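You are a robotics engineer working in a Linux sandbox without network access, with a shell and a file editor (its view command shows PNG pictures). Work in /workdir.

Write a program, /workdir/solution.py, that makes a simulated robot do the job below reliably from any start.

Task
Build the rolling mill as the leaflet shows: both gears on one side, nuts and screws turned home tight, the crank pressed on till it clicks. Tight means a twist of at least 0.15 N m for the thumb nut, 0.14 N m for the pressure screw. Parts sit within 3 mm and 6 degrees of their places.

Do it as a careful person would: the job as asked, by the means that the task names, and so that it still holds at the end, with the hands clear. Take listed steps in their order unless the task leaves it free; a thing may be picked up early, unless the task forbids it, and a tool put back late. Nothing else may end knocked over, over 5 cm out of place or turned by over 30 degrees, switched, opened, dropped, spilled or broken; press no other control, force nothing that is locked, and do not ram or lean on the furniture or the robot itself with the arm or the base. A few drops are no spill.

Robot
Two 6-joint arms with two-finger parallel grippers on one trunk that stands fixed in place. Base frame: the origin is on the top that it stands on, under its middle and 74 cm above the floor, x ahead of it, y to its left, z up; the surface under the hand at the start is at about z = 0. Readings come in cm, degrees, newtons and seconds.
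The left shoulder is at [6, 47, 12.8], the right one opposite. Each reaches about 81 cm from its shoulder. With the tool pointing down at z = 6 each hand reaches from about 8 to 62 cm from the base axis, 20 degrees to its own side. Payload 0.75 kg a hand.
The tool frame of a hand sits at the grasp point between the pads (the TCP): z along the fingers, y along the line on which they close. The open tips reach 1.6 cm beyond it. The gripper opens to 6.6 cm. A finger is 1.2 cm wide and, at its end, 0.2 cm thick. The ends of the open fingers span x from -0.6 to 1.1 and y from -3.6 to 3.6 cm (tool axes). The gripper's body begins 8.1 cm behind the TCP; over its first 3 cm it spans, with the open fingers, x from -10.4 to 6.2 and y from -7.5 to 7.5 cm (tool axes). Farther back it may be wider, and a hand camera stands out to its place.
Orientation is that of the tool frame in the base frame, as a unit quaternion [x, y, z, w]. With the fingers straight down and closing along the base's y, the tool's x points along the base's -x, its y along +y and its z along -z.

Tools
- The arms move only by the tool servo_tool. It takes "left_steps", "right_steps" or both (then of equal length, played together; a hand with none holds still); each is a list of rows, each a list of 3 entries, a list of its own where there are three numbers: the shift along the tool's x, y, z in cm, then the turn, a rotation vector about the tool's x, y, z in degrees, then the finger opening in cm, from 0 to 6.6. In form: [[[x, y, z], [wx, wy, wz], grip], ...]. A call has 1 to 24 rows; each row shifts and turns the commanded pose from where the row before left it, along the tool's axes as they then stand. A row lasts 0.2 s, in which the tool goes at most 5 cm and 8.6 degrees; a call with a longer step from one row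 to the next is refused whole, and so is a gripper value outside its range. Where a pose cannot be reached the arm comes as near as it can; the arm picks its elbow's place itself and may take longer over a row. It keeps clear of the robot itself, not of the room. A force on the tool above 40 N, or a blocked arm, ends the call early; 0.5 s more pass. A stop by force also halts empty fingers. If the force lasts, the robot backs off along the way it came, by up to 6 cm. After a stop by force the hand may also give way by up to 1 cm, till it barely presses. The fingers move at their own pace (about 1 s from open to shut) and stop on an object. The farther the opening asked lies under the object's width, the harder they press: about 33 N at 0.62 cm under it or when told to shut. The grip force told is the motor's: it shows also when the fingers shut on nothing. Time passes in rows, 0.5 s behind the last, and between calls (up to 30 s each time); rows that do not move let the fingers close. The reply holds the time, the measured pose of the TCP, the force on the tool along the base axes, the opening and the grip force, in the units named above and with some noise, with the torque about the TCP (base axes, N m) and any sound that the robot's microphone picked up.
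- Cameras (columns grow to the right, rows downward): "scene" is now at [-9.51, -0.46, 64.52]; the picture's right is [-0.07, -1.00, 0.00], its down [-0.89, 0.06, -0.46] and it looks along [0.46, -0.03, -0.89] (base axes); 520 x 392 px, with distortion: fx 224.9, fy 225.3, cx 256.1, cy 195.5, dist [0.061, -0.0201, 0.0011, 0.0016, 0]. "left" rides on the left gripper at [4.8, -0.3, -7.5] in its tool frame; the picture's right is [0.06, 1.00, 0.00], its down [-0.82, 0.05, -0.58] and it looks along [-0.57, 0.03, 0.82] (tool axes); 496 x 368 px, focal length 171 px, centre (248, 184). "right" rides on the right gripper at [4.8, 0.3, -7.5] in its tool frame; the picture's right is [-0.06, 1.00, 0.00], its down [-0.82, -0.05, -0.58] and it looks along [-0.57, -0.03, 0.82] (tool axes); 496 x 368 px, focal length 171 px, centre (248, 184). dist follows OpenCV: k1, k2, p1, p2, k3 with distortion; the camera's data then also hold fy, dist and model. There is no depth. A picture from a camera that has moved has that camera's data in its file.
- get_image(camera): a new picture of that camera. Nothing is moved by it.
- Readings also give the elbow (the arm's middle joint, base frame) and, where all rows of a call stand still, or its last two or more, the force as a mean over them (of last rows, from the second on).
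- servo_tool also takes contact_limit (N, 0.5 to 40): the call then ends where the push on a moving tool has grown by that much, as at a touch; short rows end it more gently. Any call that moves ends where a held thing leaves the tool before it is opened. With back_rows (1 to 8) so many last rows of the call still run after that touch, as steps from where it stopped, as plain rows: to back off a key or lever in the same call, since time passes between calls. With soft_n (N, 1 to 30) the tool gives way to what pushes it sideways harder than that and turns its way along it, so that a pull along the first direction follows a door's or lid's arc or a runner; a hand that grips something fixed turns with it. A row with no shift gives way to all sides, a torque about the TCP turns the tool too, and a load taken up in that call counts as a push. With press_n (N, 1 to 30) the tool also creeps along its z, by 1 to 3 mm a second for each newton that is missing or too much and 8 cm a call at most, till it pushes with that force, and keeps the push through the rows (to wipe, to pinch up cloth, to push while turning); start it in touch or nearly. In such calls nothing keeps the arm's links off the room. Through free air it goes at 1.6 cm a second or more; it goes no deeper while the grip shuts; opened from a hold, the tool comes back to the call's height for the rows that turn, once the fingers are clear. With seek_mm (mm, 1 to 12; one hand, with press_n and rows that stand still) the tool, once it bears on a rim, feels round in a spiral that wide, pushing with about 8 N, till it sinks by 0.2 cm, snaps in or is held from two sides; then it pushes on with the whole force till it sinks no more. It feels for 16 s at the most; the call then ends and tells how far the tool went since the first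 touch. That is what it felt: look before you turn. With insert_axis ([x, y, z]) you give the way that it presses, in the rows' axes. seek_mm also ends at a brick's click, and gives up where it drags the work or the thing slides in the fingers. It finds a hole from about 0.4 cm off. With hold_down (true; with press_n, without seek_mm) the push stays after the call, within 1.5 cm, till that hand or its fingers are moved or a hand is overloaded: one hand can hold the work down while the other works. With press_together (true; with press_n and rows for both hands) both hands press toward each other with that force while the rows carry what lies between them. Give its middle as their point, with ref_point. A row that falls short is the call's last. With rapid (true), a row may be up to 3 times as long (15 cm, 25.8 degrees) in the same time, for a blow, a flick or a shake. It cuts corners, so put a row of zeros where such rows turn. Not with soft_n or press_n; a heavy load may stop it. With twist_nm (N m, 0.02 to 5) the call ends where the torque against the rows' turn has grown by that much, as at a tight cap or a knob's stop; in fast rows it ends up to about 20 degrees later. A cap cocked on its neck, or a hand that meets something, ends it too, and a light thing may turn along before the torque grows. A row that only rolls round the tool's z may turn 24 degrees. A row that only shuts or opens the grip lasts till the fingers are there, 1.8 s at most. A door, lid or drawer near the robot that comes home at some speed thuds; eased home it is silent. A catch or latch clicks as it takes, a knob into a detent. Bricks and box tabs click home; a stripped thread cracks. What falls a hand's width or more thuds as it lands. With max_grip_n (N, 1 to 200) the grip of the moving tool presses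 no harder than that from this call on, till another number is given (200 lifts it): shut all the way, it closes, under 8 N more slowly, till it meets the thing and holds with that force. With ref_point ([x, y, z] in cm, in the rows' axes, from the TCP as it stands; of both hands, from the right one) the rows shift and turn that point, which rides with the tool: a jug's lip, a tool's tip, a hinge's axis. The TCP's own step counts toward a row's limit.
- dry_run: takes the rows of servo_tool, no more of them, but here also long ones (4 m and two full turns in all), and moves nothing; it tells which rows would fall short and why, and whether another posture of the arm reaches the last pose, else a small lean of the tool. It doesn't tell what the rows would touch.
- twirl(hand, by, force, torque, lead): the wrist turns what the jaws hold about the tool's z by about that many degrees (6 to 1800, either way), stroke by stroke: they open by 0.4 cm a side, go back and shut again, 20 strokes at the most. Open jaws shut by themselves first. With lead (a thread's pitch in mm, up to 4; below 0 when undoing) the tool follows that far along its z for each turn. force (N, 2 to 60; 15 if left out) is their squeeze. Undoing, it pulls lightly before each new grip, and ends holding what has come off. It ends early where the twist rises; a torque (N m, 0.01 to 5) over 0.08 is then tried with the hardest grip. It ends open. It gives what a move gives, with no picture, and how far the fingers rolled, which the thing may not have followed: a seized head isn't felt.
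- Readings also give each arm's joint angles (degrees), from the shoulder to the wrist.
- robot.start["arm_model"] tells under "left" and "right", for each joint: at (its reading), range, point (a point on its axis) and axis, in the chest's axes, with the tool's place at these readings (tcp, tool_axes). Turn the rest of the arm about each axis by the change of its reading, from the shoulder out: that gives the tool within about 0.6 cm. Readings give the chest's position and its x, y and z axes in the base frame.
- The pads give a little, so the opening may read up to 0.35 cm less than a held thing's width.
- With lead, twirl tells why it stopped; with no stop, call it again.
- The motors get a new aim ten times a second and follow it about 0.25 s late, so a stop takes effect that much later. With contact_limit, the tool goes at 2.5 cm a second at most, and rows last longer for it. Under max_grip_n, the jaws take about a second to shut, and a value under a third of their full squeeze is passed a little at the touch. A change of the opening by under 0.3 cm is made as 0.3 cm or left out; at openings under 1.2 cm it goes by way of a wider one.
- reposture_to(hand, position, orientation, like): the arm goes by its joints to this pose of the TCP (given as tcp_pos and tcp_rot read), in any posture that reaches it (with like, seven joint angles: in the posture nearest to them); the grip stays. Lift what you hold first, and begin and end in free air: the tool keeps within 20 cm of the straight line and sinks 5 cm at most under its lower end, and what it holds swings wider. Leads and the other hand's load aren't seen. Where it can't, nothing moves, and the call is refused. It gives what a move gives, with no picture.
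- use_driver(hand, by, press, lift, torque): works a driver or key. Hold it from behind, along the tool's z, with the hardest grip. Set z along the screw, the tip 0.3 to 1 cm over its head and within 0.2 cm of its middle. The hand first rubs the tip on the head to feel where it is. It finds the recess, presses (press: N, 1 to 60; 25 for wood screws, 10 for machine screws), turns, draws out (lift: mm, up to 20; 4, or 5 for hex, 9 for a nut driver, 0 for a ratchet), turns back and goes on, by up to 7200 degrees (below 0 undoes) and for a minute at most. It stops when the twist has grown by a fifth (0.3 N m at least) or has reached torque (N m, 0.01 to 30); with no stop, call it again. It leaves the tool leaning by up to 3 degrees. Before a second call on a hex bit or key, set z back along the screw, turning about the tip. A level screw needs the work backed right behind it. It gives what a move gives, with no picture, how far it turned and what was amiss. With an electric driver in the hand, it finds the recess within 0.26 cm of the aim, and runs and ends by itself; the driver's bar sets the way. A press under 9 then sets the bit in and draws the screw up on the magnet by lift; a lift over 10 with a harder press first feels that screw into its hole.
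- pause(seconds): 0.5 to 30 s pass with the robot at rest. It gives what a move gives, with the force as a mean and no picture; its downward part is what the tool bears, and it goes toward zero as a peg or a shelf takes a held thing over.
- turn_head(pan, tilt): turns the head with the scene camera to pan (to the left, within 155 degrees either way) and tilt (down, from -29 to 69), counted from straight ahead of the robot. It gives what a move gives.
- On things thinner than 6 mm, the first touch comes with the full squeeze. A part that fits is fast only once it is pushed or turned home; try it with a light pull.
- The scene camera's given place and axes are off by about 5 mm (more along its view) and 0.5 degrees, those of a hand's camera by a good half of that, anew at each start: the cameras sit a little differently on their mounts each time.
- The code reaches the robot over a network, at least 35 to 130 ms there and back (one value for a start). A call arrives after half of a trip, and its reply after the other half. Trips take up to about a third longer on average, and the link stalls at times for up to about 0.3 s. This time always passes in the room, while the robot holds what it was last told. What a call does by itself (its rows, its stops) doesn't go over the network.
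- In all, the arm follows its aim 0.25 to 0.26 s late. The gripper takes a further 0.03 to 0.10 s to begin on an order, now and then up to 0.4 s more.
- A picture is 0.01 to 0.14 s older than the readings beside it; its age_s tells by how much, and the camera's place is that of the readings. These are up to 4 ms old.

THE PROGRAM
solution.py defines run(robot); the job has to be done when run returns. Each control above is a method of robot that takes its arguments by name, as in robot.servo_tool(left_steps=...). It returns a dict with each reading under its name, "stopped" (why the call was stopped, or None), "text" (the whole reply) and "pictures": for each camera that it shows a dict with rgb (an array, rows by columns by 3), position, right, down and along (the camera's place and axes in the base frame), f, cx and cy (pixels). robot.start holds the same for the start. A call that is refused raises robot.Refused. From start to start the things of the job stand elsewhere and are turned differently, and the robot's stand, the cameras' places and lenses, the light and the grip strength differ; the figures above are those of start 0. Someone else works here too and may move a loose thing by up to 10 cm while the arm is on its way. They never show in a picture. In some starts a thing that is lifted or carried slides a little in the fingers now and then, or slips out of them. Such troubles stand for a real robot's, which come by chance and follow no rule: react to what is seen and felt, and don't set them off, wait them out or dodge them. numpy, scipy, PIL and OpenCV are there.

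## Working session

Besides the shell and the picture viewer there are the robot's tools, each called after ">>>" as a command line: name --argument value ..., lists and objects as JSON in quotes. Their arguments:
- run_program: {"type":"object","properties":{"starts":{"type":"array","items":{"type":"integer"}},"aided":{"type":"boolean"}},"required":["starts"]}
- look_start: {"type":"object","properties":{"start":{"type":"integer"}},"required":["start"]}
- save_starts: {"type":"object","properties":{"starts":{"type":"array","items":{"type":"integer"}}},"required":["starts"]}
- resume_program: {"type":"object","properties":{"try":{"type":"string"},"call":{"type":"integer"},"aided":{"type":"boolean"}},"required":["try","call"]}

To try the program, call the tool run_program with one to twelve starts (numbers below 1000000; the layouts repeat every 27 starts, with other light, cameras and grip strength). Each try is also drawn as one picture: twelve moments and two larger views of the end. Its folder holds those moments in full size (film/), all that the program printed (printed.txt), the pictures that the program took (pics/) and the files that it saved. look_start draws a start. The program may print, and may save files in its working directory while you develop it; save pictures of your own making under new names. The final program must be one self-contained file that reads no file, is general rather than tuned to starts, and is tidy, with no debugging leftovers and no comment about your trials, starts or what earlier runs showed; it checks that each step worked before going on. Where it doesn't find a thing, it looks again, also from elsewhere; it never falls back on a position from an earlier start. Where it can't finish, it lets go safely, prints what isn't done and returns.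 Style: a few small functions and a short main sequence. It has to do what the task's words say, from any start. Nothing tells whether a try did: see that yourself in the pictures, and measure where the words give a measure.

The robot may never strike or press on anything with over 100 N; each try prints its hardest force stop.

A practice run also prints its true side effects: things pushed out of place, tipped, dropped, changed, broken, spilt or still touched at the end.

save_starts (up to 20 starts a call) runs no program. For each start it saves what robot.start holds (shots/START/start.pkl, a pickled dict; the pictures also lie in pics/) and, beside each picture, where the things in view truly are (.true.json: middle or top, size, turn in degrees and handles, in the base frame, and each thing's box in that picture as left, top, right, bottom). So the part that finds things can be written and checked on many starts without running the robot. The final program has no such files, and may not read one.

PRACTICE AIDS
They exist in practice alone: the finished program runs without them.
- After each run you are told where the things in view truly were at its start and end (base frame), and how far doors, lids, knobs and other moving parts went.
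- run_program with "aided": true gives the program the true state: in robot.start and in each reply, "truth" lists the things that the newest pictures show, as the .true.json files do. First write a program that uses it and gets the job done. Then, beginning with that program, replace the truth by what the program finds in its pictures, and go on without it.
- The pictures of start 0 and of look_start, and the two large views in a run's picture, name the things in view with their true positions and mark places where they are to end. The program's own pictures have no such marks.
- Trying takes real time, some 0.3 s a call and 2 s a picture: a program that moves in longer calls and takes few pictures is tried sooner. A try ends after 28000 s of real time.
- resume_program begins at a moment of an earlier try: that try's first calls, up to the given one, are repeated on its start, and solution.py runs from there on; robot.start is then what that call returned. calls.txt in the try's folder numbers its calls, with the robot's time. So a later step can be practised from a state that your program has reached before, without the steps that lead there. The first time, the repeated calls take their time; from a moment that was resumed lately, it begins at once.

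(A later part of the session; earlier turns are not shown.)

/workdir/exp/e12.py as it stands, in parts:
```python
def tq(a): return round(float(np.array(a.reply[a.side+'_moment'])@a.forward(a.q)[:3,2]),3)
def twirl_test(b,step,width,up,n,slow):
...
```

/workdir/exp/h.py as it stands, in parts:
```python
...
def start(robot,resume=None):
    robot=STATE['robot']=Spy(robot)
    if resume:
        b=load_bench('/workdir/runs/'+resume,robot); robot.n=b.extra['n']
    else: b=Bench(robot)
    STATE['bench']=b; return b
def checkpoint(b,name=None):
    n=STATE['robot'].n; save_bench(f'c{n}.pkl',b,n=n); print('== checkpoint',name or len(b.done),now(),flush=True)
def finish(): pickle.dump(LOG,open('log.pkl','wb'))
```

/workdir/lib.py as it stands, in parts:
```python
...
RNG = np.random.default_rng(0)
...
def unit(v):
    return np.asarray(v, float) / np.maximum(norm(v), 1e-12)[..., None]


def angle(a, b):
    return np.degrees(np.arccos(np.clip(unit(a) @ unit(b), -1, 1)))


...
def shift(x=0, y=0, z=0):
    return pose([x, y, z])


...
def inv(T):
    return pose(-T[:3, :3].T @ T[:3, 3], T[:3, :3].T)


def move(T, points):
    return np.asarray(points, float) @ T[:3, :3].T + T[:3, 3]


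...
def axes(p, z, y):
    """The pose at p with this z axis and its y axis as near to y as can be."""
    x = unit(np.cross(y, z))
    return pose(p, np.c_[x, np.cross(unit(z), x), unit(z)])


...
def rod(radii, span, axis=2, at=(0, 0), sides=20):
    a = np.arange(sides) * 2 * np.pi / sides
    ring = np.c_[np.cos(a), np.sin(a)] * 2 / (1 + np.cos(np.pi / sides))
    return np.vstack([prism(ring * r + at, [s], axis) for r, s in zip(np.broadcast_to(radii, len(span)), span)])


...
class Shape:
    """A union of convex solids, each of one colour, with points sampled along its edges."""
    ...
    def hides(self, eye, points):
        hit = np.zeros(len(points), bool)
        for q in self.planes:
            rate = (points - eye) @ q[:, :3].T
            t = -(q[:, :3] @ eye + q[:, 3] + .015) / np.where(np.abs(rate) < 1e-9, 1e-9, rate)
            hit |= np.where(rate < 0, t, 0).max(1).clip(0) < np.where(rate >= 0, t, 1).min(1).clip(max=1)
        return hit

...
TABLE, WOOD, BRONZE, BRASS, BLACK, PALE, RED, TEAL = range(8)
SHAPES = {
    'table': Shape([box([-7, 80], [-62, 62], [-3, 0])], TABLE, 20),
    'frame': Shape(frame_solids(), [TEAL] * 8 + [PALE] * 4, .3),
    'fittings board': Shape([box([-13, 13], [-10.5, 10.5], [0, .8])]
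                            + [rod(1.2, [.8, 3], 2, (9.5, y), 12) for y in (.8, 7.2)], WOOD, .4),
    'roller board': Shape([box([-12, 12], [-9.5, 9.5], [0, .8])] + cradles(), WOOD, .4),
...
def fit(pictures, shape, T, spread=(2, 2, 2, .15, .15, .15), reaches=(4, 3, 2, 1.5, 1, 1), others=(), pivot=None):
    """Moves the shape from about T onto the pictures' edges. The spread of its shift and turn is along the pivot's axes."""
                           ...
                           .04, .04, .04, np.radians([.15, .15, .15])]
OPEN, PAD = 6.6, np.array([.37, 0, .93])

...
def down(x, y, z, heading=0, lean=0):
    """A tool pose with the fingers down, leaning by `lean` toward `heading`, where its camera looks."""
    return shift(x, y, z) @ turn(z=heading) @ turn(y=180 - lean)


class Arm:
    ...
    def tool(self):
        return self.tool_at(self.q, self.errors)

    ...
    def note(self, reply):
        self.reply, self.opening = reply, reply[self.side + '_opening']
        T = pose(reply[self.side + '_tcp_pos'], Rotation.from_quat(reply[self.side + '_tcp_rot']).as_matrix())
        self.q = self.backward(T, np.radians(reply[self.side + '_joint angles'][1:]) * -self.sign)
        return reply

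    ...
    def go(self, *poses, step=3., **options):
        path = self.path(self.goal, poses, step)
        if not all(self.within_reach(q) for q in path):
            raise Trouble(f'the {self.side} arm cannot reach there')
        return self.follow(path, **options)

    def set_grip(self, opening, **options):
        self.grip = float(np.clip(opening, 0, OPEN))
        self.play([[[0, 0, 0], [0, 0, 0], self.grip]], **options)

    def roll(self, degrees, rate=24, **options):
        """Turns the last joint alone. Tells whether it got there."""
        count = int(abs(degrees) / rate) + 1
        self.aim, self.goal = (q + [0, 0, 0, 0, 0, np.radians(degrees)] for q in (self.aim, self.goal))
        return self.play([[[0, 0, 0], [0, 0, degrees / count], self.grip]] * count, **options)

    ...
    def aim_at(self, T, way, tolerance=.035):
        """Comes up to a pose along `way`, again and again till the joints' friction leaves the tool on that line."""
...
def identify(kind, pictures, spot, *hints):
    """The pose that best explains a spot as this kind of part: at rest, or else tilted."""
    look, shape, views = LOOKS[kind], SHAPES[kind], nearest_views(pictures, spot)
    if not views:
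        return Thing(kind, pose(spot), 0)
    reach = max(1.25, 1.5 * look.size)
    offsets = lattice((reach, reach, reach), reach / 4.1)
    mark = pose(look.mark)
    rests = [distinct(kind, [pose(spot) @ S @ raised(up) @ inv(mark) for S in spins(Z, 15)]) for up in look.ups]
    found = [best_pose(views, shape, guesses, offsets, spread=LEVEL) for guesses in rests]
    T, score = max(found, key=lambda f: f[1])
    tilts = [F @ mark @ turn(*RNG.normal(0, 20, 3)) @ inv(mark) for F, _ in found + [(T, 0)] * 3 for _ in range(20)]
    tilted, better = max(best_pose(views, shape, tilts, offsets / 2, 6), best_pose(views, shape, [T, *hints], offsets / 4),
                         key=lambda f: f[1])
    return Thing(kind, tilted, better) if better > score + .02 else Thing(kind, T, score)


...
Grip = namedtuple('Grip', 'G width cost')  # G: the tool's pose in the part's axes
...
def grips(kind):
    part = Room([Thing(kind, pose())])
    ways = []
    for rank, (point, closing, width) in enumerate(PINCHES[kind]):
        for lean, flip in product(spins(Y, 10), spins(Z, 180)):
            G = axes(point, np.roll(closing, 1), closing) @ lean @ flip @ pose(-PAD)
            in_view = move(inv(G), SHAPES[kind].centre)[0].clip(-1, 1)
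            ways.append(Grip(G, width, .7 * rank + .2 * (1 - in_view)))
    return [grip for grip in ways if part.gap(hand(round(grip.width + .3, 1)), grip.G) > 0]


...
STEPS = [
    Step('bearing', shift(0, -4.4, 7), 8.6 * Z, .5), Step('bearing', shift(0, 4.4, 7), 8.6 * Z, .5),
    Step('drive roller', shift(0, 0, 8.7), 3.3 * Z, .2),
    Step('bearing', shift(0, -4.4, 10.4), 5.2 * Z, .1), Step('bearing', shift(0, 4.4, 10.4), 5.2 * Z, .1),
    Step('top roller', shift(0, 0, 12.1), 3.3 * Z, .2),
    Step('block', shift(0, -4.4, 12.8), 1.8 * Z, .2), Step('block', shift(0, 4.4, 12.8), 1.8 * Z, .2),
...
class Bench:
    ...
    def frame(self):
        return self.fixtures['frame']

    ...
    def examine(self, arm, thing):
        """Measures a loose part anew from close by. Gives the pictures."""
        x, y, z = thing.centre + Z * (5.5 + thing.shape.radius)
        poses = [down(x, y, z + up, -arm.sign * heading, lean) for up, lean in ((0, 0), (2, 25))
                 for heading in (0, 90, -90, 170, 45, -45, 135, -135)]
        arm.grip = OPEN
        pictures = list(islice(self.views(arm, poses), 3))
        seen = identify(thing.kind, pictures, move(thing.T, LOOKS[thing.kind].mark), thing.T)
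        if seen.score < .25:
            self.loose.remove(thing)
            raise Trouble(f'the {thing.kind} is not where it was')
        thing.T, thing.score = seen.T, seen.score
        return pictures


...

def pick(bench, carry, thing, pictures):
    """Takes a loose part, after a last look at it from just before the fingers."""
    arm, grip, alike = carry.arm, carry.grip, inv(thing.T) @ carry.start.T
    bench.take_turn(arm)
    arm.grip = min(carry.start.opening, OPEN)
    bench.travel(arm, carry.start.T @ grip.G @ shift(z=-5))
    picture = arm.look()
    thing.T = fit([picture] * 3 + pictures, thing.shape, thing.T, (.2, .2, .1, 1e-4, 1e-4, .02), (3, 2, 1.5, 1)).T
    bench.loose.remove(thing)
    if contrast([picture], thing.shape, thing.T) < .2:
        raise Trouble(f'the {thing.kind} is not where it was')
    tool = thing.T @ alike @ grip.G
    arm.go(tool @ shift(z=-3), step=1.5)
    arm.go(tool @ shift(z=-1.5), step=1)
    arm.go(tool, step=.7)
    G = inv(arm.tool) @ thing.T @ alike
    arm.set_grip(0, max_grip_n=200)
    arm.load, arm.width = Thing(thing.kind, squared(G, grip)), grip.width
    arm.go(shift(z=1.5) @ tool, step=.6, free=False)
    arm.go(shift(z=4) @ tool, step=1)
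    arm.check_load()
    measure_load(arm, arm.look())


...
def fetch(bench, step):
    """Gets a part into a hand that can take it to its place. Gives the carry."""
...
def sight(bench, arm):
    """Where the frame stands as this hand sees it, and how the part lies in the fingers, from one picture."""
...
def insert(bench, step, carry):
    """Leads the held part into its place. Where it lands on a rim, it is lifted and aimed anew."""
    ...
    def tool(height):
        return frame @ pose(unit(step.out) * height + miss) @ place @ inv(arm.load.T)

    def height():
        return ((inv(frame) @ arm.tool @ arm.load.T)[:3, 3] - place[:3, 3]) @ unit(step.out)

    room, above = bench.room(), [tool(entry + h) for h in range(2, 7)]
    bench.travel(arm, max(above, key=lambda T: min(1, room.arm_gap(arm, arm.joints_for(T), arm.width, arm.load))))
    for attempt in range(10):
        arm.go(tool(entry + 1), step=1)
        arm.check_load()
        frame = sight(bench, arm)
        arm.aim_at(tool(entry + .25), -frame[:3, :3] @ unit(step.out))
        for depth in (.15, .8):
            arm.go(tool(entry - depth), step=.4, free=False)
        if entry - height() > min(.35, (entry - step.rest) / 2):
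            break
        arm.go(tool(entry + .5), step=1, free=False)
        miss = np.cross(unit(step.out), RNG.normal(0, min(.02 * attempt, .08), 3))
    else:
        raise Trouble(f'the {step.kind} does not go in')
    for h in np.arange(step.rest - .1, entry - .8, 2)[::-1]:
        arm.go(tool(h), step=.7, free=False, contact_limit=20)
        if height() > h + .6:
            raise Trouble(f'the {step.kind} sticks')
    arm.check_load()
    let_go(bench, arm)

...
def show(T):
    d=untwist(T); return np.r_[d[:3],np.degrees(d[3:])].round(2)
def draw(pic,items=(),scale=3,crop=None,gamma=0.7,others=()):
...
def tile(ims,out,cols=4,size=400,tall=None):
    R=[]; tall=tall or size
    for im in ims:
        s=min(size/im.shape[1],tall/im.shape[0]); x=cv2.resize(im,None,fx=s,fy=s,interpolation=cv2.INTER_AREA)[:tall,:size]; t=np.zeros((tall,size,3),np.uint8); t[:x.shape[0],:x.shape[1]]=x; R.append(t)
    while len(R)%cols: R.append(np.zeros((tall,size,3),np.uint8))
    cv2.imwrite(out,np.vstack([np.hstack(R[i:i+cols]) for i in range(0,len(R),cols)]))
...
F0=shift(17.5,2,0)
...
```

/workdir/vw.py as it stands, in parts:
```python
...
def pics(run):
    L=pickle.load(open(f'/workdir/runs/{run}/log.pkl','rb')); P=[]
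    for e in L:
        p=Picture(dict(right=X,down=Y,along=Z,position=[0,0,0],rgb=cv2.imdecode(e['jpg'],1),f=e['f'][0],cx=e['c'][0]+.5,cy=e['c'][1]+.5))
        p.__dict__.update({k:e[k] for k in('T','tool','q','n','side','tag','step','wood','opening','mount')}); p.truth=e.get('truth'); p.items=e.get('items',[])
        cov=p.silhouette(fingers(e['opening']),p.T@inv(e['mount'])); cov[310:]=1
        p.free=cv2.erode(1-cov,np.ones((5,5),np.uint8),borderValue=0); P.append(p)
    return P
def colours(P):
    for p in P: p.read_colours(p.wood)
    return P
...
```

View /workdir/start0/pics/000_scene.png

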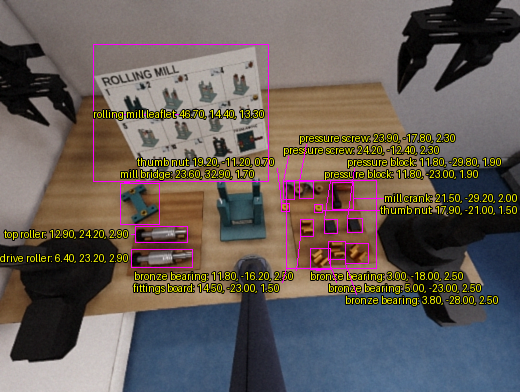

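```bash
cd /workdir; python3 - <<'E'
import re
def sub(f,a,b):
    s=open(f).read(); assert s.count(a)==1,(f,a,s.count(a)); open(f,'w').write(s.replace(a,b))
sub('src/g_bench.py',"""poses = [down(x, y, z + up, -arm.sign * heading, lean) for up, lean in ((0, 0), (2, 25))
                 for heading in (0, 90, -90, 170, 45, -45, 135, -135)]""","""poses = [down(x, y, z + up, -arm.sign * heading, lean) @ shift(x=back)
                 for up, lean, back in ((-1, 0, 4), (0, 0, 0), (2, 25, 0), (2, -25, 4))
                 for heading in (0, 90, -90, 170, 45, -45, 135, -135)]""")
sub('src/e_find.py',"if better > score + .02 else","if better > score + .05 else")
sub('src/f_plan.py',"""            ways.append(Grip(G, width, .7 * rank + .2 * (1 - in_view)))""","""            eye = move(G, CAMERA)
            shank_hidden = kind == 'screw' and SHAPES[kind].hides(eye, [[0, 0, 2.8] + .4 * unit(eye * (1 - Z))])[0]
            ways.append(Grip(G, width, .7 * rank + .2 * (1 - in_view) + 1.5 * shank_hidden))""")
sub('src/d_arm.py',"OPEN, PAD = 6.6, np.array([.37, 0, .93])","OPEN, PAD, CAMERA = 6.6, np.array([.37, 0, .93]), np.array([4.8, 0, -7.5])")
sub('src/h_skills.py',"""    for attempt in range(10):
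        arm.go(tool(entry + 1), step=1)
""","""    for aside in SEARCH:
        miss = axes((0, 0, 0), step.out, frame[:3, :3].T @ arm.tool[:3, 1])[:3, :2] @ aside
        arm.go(tool(entry + 1), step=1)
""")
sub('src/h_skills.py',"""        miss = np.cross(unit(step.out), RNG.normal(0, min(.02 * attempt, .08), 3))
""","")
sub('src/h_skills.py',"""def pick(bench""","""SEARCH = [(0, 0), (0, 0), (.11, 0), (-.11, 0), (0, .08), (0, -.08), (.22, 0), (-.22, 0), (.35, 0), (-.35, 0)]


def pick(bench""")
E
sed -i 's/hit = np.zeros(len(points), bool)/points, hit = np.asarray(points), np.zeros(len(points), bool)/' src/a_geom.py
cat > exp/e13.py <<'E'
def run(robot):
    STATE['quiet']=1
    b=start(robot,'027_start2/c618.pkl')
    try:
        step=STEPS[9]; place=b.frame.T@step.place; a=b.arms[1]; b.done.pop()
        a.roll(-90-np.degrees(a.goal[5])); F=sight(b,a); print(show(inv(F0)@F))
        P=axes(move(F@step.place,Z*2.35),-Z,a.tool[:3,1]); a.aim_at(P,-Z,.07)
        a.roll(-10); print('free back',tq(a)); a.roll(10); print('free fwd',tq(a))
        a.set_grip(0,max_grip_n=200); q0=a.q[5]; print('gripped',tq(a))
        for i in range(20):
            a.roll(2.5); a.note(b.robot.pause(seconds=.5))
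            print('  ',np.degrees(a.q[5]-q0).round(1),'lag',np.degrees(a.aim-a.q)[5].round(2),tq(a),a.opening,(a.tool-P)[:3,3],show(inv(F0)@sight(b,a))[[0,1,5]] if i%3==2 else '')
            if tq(a)<-.5: break
        a.set_grip(3.8); print(show(inv(F0)@sight(b,a))); a.go(shift(z=4)@P)
        b.done+=STEPS[9:11]; step=STEPS[11]; STATE['quiet']=0
        insert(b,step,fetch(b,step)); b.done.append(step); checkpoint(b); STATE['quiet']=1
        a=twirl_test(b,step,2.9,6.2,4,.2)
    finally: finish(); checkpoint(b,'end')
E
sed -n '1,/b.done.append(step); return a/p' exp/e12.py > exp/tw.py; ./build.sh exp/h.py exp/tw.py exp/e13.py; python3 -c "
from lib import *
for g in grips('screw')[:80]: print(round(angle(g.G[:3,2],-Z)),g.G[:3,0].round(1),g.width,round(g.cost,2),end=' | ')
"
```

```text
180 [1. 0. 0.] 2.9 0.13 | 180 [-1.  0.  0.] 2.9 0.13 | 170 [ 1.   0.  -0.2] 2.9 0.05 | 170 [-1.   0.   0.2] 2.9 0.21 | 160 [ 0.9  0.  -0.3] 2.9 0.0 | 160 [-0.9  0.   0.3] 2.9 0.28 | 150 [ 0.9  0.  -0.5] 2.9 0.0 | 150 [-0.9  0.   0.5] 2.9 0.36 | 140 [ 0.8  0.  -0.6] 2.9 0.0 | 140 [-0.8  0.   0.6] 2.9 0.4 | 130 [ 0.6  0.  -0.8] 2.9 0.0 | 130 [-0.6  0.   0.8] 2.9 0.4 | 120 [ 0.5  0.  -0.9] 2.9 0.0 | 120 [-0.5  0.   0.9] 2.9 0.4 | 110 [ 0.3  0.  -0.9] 2.9 0.0 | 110 [-0.3  0.   0.9] 2.9 0.4 | 100 [ 0.2  0.  -1. ] 2.9 0.0 | 100 [-0.2  0.   1. ] 2.9 0.4 | 90 [ 0.  0. -1.] 2.9 0.0 | 90 [-0.  0.  1.] 2.9 0.4 | 80 [-0.2  0.  -1. ] 2.9 0.0 | 80 [0.2 0.  1. ] 2.9 0.4 | 70 [-0.3  0.  -0.9] 2.9 0.0 | 70 [0.3 0.  0.9] 2.9 0.4 | 60 [-0.5  0.  -0.9] 2.9 0.0 | 60 [0.5 0.  0.9] 2.9 1.9 | 50 [-0.6  0.  -0.8] 2.9 0.0 | 50 [0.6 0.  0.8] 2.9 1.9 | 40 [-0.8  0.  -0.6] 2.9 0.0 | 40 [0.8 0.  0.6] 2.9 1.9 | 30 [-0.9  0.  -0.5] 2.9 0.0 | 30 [0.9 0.  0.5] 2.9 1.86 | 20 [-0.9  0.  -0.3] 2.9 0.0 | 20 [0.9 0.  0.3]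 2.9 1.78 | 10 [-1.   0.  -0.2] 2.9 0.05 | 10 [1.  0.  0.2] 2.9 1.71 | 0 [-1.  0. -0.] 2.9 1.63 | 0 [1. 0. 0.] 2.9 1.63 | 10 [-1.   0.   0.2] 2.9 1.71 | 10 [ 1.   0.  -0.2] 2.9 0.05 | 20 [-0.9  0.   0.3] 2.9 1.78 | 20 [ 0.9  0.  -0.3] 2.9 0.0 | 30 [-0.9  0.   0.5] 2.9 1.86 | 30 [ 0.9  0.  -0.5] 2.9 0.0 | 40 [-0.8  0.   0.6] 2.9 1.9 | 40 [ 0.8  0.  -0.6] 2.9 0.0 | 50 [-0.6  0.   0.8] 2.9 1.9 | 50 [ 0.6  0.  -0.8] 2.9 0.0 | 60 [-0.5  0.   0.9] 2.9 1.9 | 60 [ 0.5  0.  -0.9] 2.9 0.0 | 70 [-0.3  0.   0.9] 2.9 0.4 | 70 [ 0.3  0.  -0.9] 2.9 0.0 | 80 [-0.2  0.   1. ] 2.9 0.4 | 80 [ 0.2  0.  -1. ] 2.9 0.0 | 90 [-0.  0.  1.] 2.9 0.4 | 90 [ 0.  0. -1.] 2.9 0.0 | 100 [0.2 0.  1. ] 2.9 0.4 | 100 [-0.2  0.  -1. ] 2.9 0.0 | 110 [0.3 0.  0.9] 2.9 0.4 | 110 [-0.3  0.  -0.9] 2.9 0.0 | 120 [0.5 0.  0.9] 2.9 0.4 | 120 [-0.5  0.  -0.9] 2.9 0.0 | 130 [0.6 0.  0.8] 2.9 0.4 | 130 [-0.6  0.  -0.8] 2.9 0.0 | 140 [0.8 0.  0.6] 2.9 0.4 | 140 [-0.8  0.  -0.6] 2.9 0.0 | 150 [0.9 0.  0.5] 2.9 0.36 | 150 [-0.9  0.  -0.5] 2.9 0.0 | 160 [0.9 0.  0.3] 2.9 0.28 | 160 [-0.9  0.  -0.3] 2.9 0.0 | 170 [1.  0.  0.2] 2.9 0.21 | 170 [-1.   0.  -0.2] 2.9 0.05 | 90 [-1.   0.2  0. ] 1.25 0.7 | 90 [-1.  0.  0.] 1.25 0.7 | 90 [-1.  -0.2  0. ] 1.25 0.7 | 90 [-0.9 -0.3  0. ] 1.25 0.7 | 90 [0.9 0.3 0. ] 1.25 1.03 | 90 [-0.9 -0.5  0. ] 1.25 0.7 | 90 [-0.3 -0.9  0. ] 1.25 0.75 | 90 [0.3 0.9 0. ] 1.25 0.9 | 
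```

>>> resume_program --try "027_start2" --call 618 --aided true

```text
start 2: the program ran to its end; ended at 1311 s after 157 calls; force stops 0; side effects: none; picture: runs/028_start2/film.png
truly, at the start (base frame, cm): bronze bearing middle [2.9, -12.8, 2.5], turned 92.0 degrees; bronze bearing middle [5.0, -23.0, 2.5], turned -90.0 degrees; bronze bearing middle [5.7, -32.9, 2.5], turned 96.0 degrees; bronze bearing middle [14.5, -13.7, 2.5], turned -52.0 degrees; pressure block middle [11.8, -23.0, 1.9], turned -90.0 degrees; pressure block middle [11.8, -29.8, 1.9], turned -90.0 degrees; drive roller middle [3.0, 25.7, 2.9], turned -84.0 degrees; top roller middle [9.6, 25.7, 2.9], turned -85.0 degrees; mill bridge middle [20.4, 31.4, 1.7], turned 37.0 degrees; thumb nut middle [24.8, -11.2, 0.7], turned 67.0 degrees; pressure screw middle [24.0, -15.8, 3.8], turned 90.0 degrees; thumb nut middle [17.9, -21.0, 1.5], turned 90.0 degrees; pressure screw middle [24.0, -22.2, 3.8], turned 90.0 degrees; mill crank middle [21.5, -29.2, 2.0], turned 0.0 degrees; mill frame middle [17.5, 2.0, 8.9], turned -90.0 degrees; rolling mill leaflet middle [45.5, -4.7, 13.3], turned -104.0 degrees
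truly, at the end (base frame, cm): bronze bearing middle [17.5, 6.4, 8.7], turned -90.0 degrees; bronze bearing middle [17.5, -2.4, 12.2], turned 90.0 degrees; bronze bearing middle [17.5, 6.4, 12.2], turned 90.0 degrees; pressure block middle [17.5, -2.4, 14.0], turned -90.0 degrees; pressure block middle [17.5, 6.4, 14.0], turned -90.0 degrees; drive roller middle [17.5, 1.8, 8.6], turned -81.0 degrees; top roller middle [17.5, 2.8, 12.0], turned -83.0 degrees; mill bridge middle [17.4, 1.9, 16.5], turned -90.0 degrees; thumb nut middle [20.1, -2.4, 17.7], turned 27.0 degrees; pressure screw middle [17.4, -2.5, 18.1], turned -137.0 degrees; thumb nut middle [17.9, -21.0, 1.5], turned 90.0 degrees; pressure screw middle [24.0, -22.2, 3.8], turned 90.0 degrees; mill crank middle [21.5, -29.2, 2.0], turned 0.0 degrees; mill frame middle [17.5, 2.0, 8.9], turned -90.0 degrees; roller board middle [11.4, 24.7, 1.6], turned -98.0 degrees; rolling mill leaflet middle [45.5, -4.7, 13.3], turned -104.0 degrees

[-0.04  0.   -0.01  0.01 -0.09  0.11]
  examined [682 t1163 cpu9] right screw [ 23.94 -15.82   3.79] up [ 0. -0.  1.] 0.51 3
  pick [682 t1163 cpu9] right screw lean 10>10 cost 0.3 to [17.47 -2.39 17.  ]
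   load [692 t1178 cpu9] moved [-0.07  0.06  0.04 -0.    0.   -0.  ] est [ 24.11 -15.9    8.02] tilt 0.2 TRUE [24.3, -15.9, 7.9] 2 89.0
   picked [692 t1178 cpu9] 2.87 vs plan [-0.15  0.06  0.13 -0.   -0.08 -0.  ]
   load [697 t1185 cpu10] moved [ 0.    0.02 -0.    0.   -0.   -0.  ] est [17.4  -2.46 21.33] tilt 0.1 TRUE [17.5, -2.4, 21.2] 1 100.0
   sight [697 t1185 cpu11] top [-0.03  0.05  0.03  0.05  0.07 -0.04]
   aimed [704 t1199 cpu11] [0.01 0.01 0.02]
   load [709 t1202 cpu11] moved [ 0.    0.    0.01  0.   -0.   -0.  ] est [17.48 -2.45 21.58] tilt 0.6 TRUE [17.6, -2.4, 21.4] 2 100.0
   sight [709 t1202 cpu12] top [-0.01  0.04  0.03  0.03  0.07 -0.08]
   aimed [712 t1209 cpu12] [ 0.01 -0.04 -0.14]
   load [717 t1213 cpu12] moved [ 0. -0. -0.  0. -0. -0.] est [17.45 -2.31 21.57] tilt 0.6 TRUE [17.5, -2.2, 21.4] 1 100.0
   sight [717 t1213 cpu13] top [-0.02  0.02  0.03  0.03  0.06 -0.01]
   aimed [722 t1223 cpu13] [-0.01  0.05 -0.07]
   load [727 t1226 cpu13] moved [ 0.   -0.01  0.    0.   -0.   -0.  ] est [17.4  -2.61 21.65] tilt 0.3 TRUE [17.5, -2.5, 21.5] 1 100.0
   sight [727 t1226 cpu14] top [-0.01  0.02  0.03  0.04  0.1  -0.06]
   aimed [733 t1238 cpu14] [-0.03 -0.04 -0.02]
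   let go [735 t1240 cpu14] [  -0.12   -4.44   16.57    0.03    0.01 -104.94] [2.5, 6.6, 1.9]
== checkpoint 12 [738 t1243 cpu14]
   off [0.03 0.06 3.98]
   aimed [745 t1253 cpu14] [-0.   -0.    0.06]
0 [747 t1258 cpu14] h [0.04 0.06 1.15] m0.69 [17.4, -2.5, 18.6] turned 329.7 tq -0.022 -0.021 pos [-0.07  0.05 -0.03] 2.87 32.8 [2.2, 6.5, 0.3] F [-0.04 -0.01  0.01]
   off [-0.13 -0.02  0.4 ]
   aimed [752 t1265 cpu15] [ 0.04 -0.02  0.07]
1 [754 t1269 cpu15] h [0.01 0.04 0.77] m0.71 [17.4, -2.5, 18.5] turned 329.5 tq -0.001 -0.067 pos [-0.12  0.01 -0.06] 2.87 32.9 [0.6, 5.2, -1.9] F [-0.06  0.02  0.07]
2 [760 t1279 cpu16] h [-0.02  0.03  0.66] m0.61 [17.4, -2.5, 18.4] turned 329.7 tq 0.014 -0.053 pos [-0.1  -0.09  0.09] 2.86 32.8 [1.1, 5.6, 0.5] F [-0.05  0.01  0.1 ]
   off [-0.15 -0.09  0.29]
   aimed [768 t1291 cpu17] [-0.    0.   -0.14]
3 [770 t1296 cpu17] h [-0.01  0.03  0.53] m0.67 [17.4, -2.5, 18.3] turned 329.2 tq -0.021 -0.033 pos [-0.15  0.04 -0.24] 2.87 32.7 [2.1, 9.1, 0.2] F [-0.03 -0.    0.05]
[-0.06  0.05  0.03  0.03 -0.11 -0.23]
== checkpoint end [775 t1311 cpu18]
```

```bash
cd /workdir; head -40 runs/028_start2/printed.txt; python3 vw.py 028_start2 690 780
```

```text
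[-0.   -0.03  0.01  0.06  0.05  0.06]
   aimed [622 t1094 cpu2] [ 0.02 -0.05  0.  ]
free back -0.006
free fwd -0.026
gripped -0.019
   1.1 lag 2.95 -0.2 2.06 [ 0.03  0.07 -0.03] 
   3.7 lag 2.8 -0.271 2.06 [ 0.03  0.06 -0.03] 
   6.3 lag 2.7 -0.239 2.06 [ 0.04  0.05 -0.03] [-0.01 -0.06  0.05]
   8.8 lag 2.76 -0.231 2.06 [ 0.06  0.03 -0.03] 
   11.3 lag 2.7 -0.169 2.06 [ 0.08 -0.02 -0.07] 
   14.4 lag 2.1 -0.134 2.06 [ 0.12 -0.07 -0.07] [-0.03 -0.05 -0.14]
   17.0 lag 2.06 -0.075 2.04 [ 0.16 -0.1  -0.07] 
   19.9 lag 1.67 -0.06 2.01 [ 0.2  -0.15 -0.07] 
   21.6 lag 2.4 -0.105 2.01 [ 0.23 -0.17 -0.08] [-0.03  0.01  0.03]
   24.0 lag 2.48 -0.153 1.99 [ 0.25 -0.21 -0.08] 
   26.1 lag 2.9 -0.161 1.99 [ 0.25 -0.26 -0.05] 
   29.2 lag 2.29 -0.149 1.96 [ 0.26 -0.29 -0.04] [-0.02 -0.01  0.15]
   32.0 lag 2.04 -0.088 1.94 [ 0.31 -0.37 -0.05] 
   35.5 lag 1.06 0.094 1.85 [ 0.3  -0.47 -0.03] 
   37.8 lag 1.24 0.029 1.8 [ 0.3  -0.54 -0.04] [-0.01 -0.02  0.03]
   39.7 lag 1.83 -0.072 1.77 [ 0.3  -0.58 -0.04] 
   42.2 lag 1.82 -0.016 1.73 [ 0.31 -0.63 -0.04] 
   44.6 lag 1.9 -0.081 1.7 [ 0.31 -0.68 -0.04] [-0.03  0.01  0.1 ]
   46.7 lag 2.3 -0.105 1.68 [ 0.3  -0.7  -0.03] 
   50.3 lag 1.26 0.04 0.7 [ 0.37 -1.1   0.07] 
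[-0.04  0.   -0.01  0.01 -0.09  0.11]
  examined [682 t1163 cpu9] right screw [ 23.94 -15.82   3.79] up [ 0. -0.  1.] 0.51 3
  pick [682 t1163 cpu9] right screw lean 10>10 cost 0.3 to [17.47 -2.39 17.  ]
   load [692 t1178 cpu9] moved [-0.07  0.06  0.04 -0.    0.   -0.  ] est [ 24.11 -15.9    8.02] tilt 0.2 TRUE [24.3, -15.9, 7.9] 2 89.0
   picked [692 t1178 cpu9] 2.87 vs plan [-0.15  0.06  0.13 -0.   -0.08 -0.  ]
   load [697 t1185 cpu10] moved [ 0.    0.02 -0.    0.   -0.   -0.  ] est [17.4  -2.46 21.33] tilt 0.1 TRUE [17.5, -2.4, 21.2] 1 100.0
   sight [697 t1185 cpu11] top [-0.03  0.05  0.03  0.05  0.07 -0.04]
   aimed [704 t1199 cpu11] [0.01 0.01 0.02]
   load [709 t1202 cpu11] moved [ 0.    0.    0.01  0.   -0.   -0.  ] est [17.48 -2.45 21.58] tilt 0.6 TRUE [17.6, -2.4, 21.4] 2 100.0
   sight [709 t1202 cpu12] top [-0.01  0.04  0.03  0.03  0.07 -0.08]
   aimed [712 t1209 cpu12] [ 0.01 -0.04 -0.14]
   load [717 t1213 cpu12] moved [ 0. -0. -0.  0. -0. -0.] est [17.45 -2.31 21.57] tilt 0.6 TRUE [17.5, -2.2, 21.4] 1 100.0
   sight [717 t1213 cpu13] top [-0.02  0.02  0.03  0.03  0.06 -0.01]
   aimed [722 t1223 cpu13] [-0.01  0.05 -0.07]
   load [727 t1226 cpu13] moved [ 0.   -0.01  0.    0.   -0.   -0.  ] est [17.4  -2.61 21.65] tilt 0.3 TRUE [17.5, -2.5, 21.5] 1 100.0
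[692, 697, 709, 717, 727, 742, 751, 758, 764]
```

View /workdir/v/a.png

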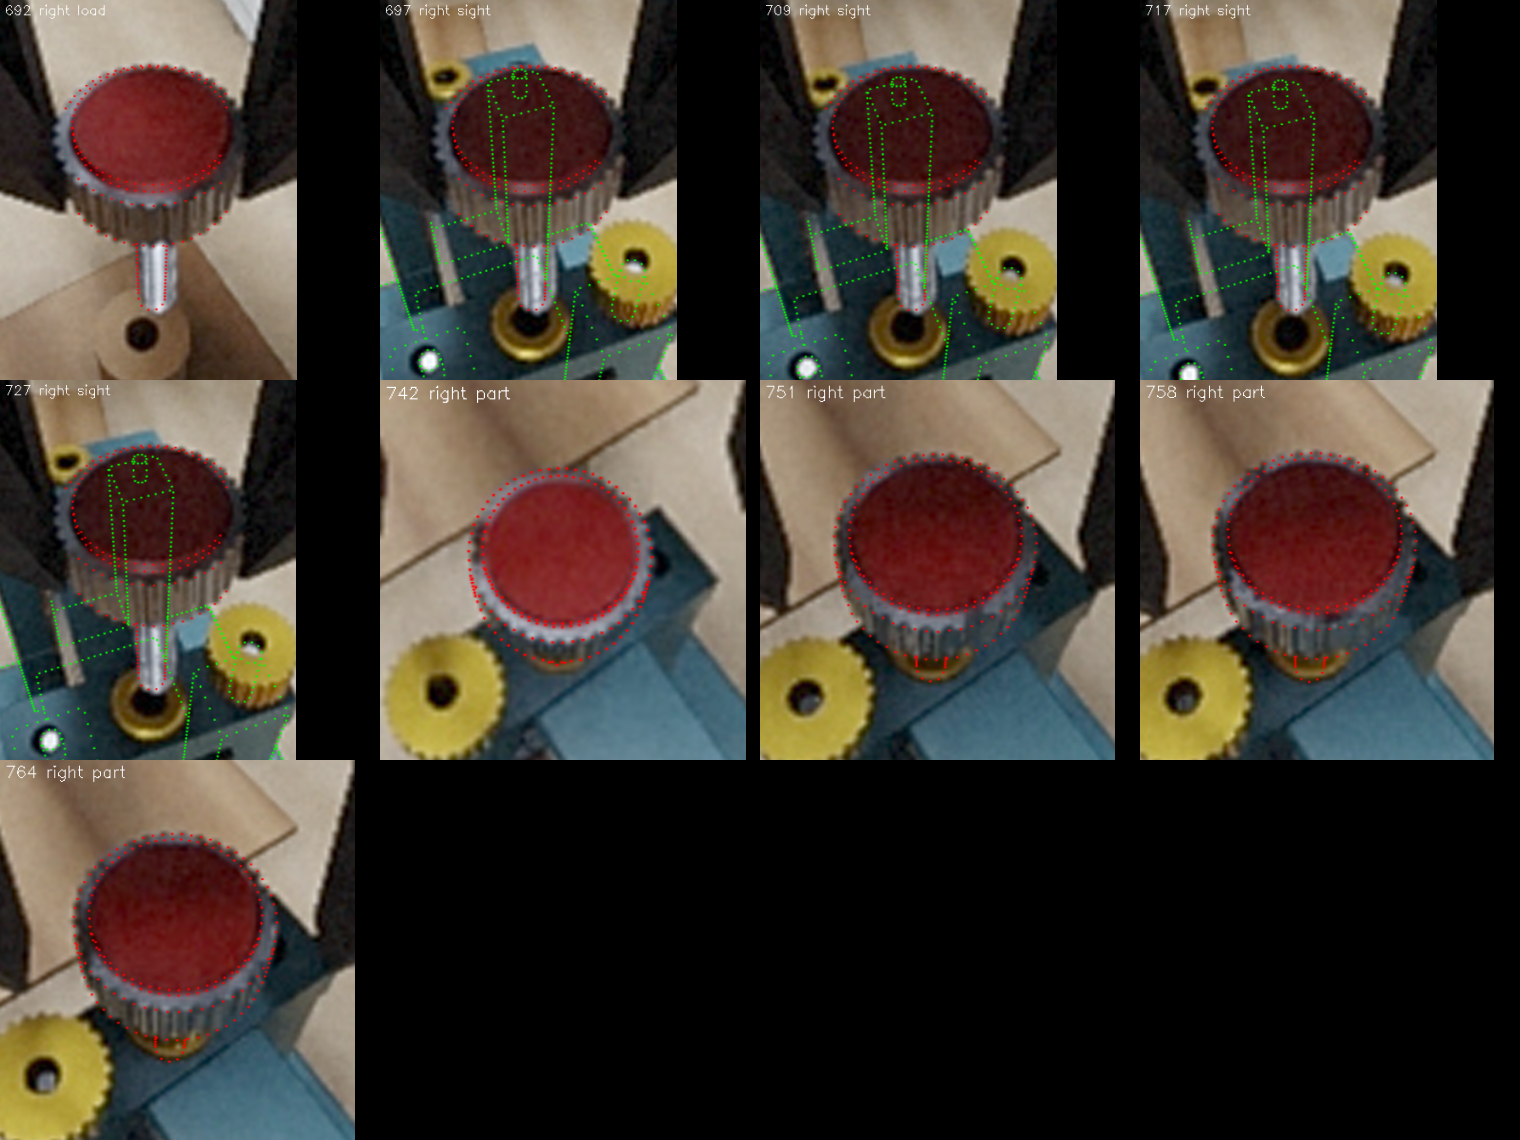

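```bash
cd /workdir; cat > t36.py <<'E'
from vw import *
P=colours(pics('028_start2')); 
for p in P: print(p.n,p.tag,end='; ')
def screw(r=.4,tip=.1,R=1.5,z0=4.8,z1=5.8,rc=1.22,zc=6.0,rt=None):
    return Shape([rod([r-tip,r,r],[0,tip,z0],sides=16),rod(R,[z0,z1],sides=32),rod(rc,[z1,zc],sides=32)],[PALE,PALE,RED],.1)
if __name__=='__main__':
    S=screw(); ims=[]
    for p in P:
        if 660<p.n<686:
            T=fit([p],S,shift(24,-15.8,.8),(.2,.2,.01,1e-4,1e-4,1e-4)).T; print(p.n,show(T)); ims.append(draw(p,[(S,T)],8,True))
        elif p.n in(692,697,742,764):
            T=fit([p],S,p.items[0][1],(.2,.2,.3,.02,.02,1e-4)).T; print(p.n,show(T)); ims.append(draw(p,[(S,T)],8,True))
    tile(ims,'v/a.png',4,380,500)
E
python3 t36.py
```

```text
620 ; 632 ; 639 ; 646 ; 653 ; 660 ; 667 ; 673 ; 677 ; 679 ; 682 examine; 685 ; 692 load; 697 sight; 709 sight; 717 sight; 727 sight; 741 ; 742 part; 750 ; 751 part; 757 ; 758 part; 763 ; 764 part; 772 ; 667 [ 24.  -15.8   0.8   0.    0.    0. ]
673 [ 24.  -15.8   0.8   0.    0.    0. ]
677 [ 23.94 -15.82   0.8    0.     0.    -0.  ]
679 [ 23.95 -15.88   0.8    0.    -0.     0.  ]
682 [ 23.92 -15.83   0.8   -0.     0.     0.  ]
685 [ 23.94 -15.83   0.8   -0.     0.    -0.  ]
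692 [  24.28  -15.92    4.93    0.62   -1.87 -115.88]
697 [  17.57   -2.42   18.2     0.89   -1.87 -104.94]
742 [17.36 -2.51 15.72 -0.78  0.58  0.  ]
764 [17.41 -2.48 15.3  -0.27 -0.06  0.1 ]
```

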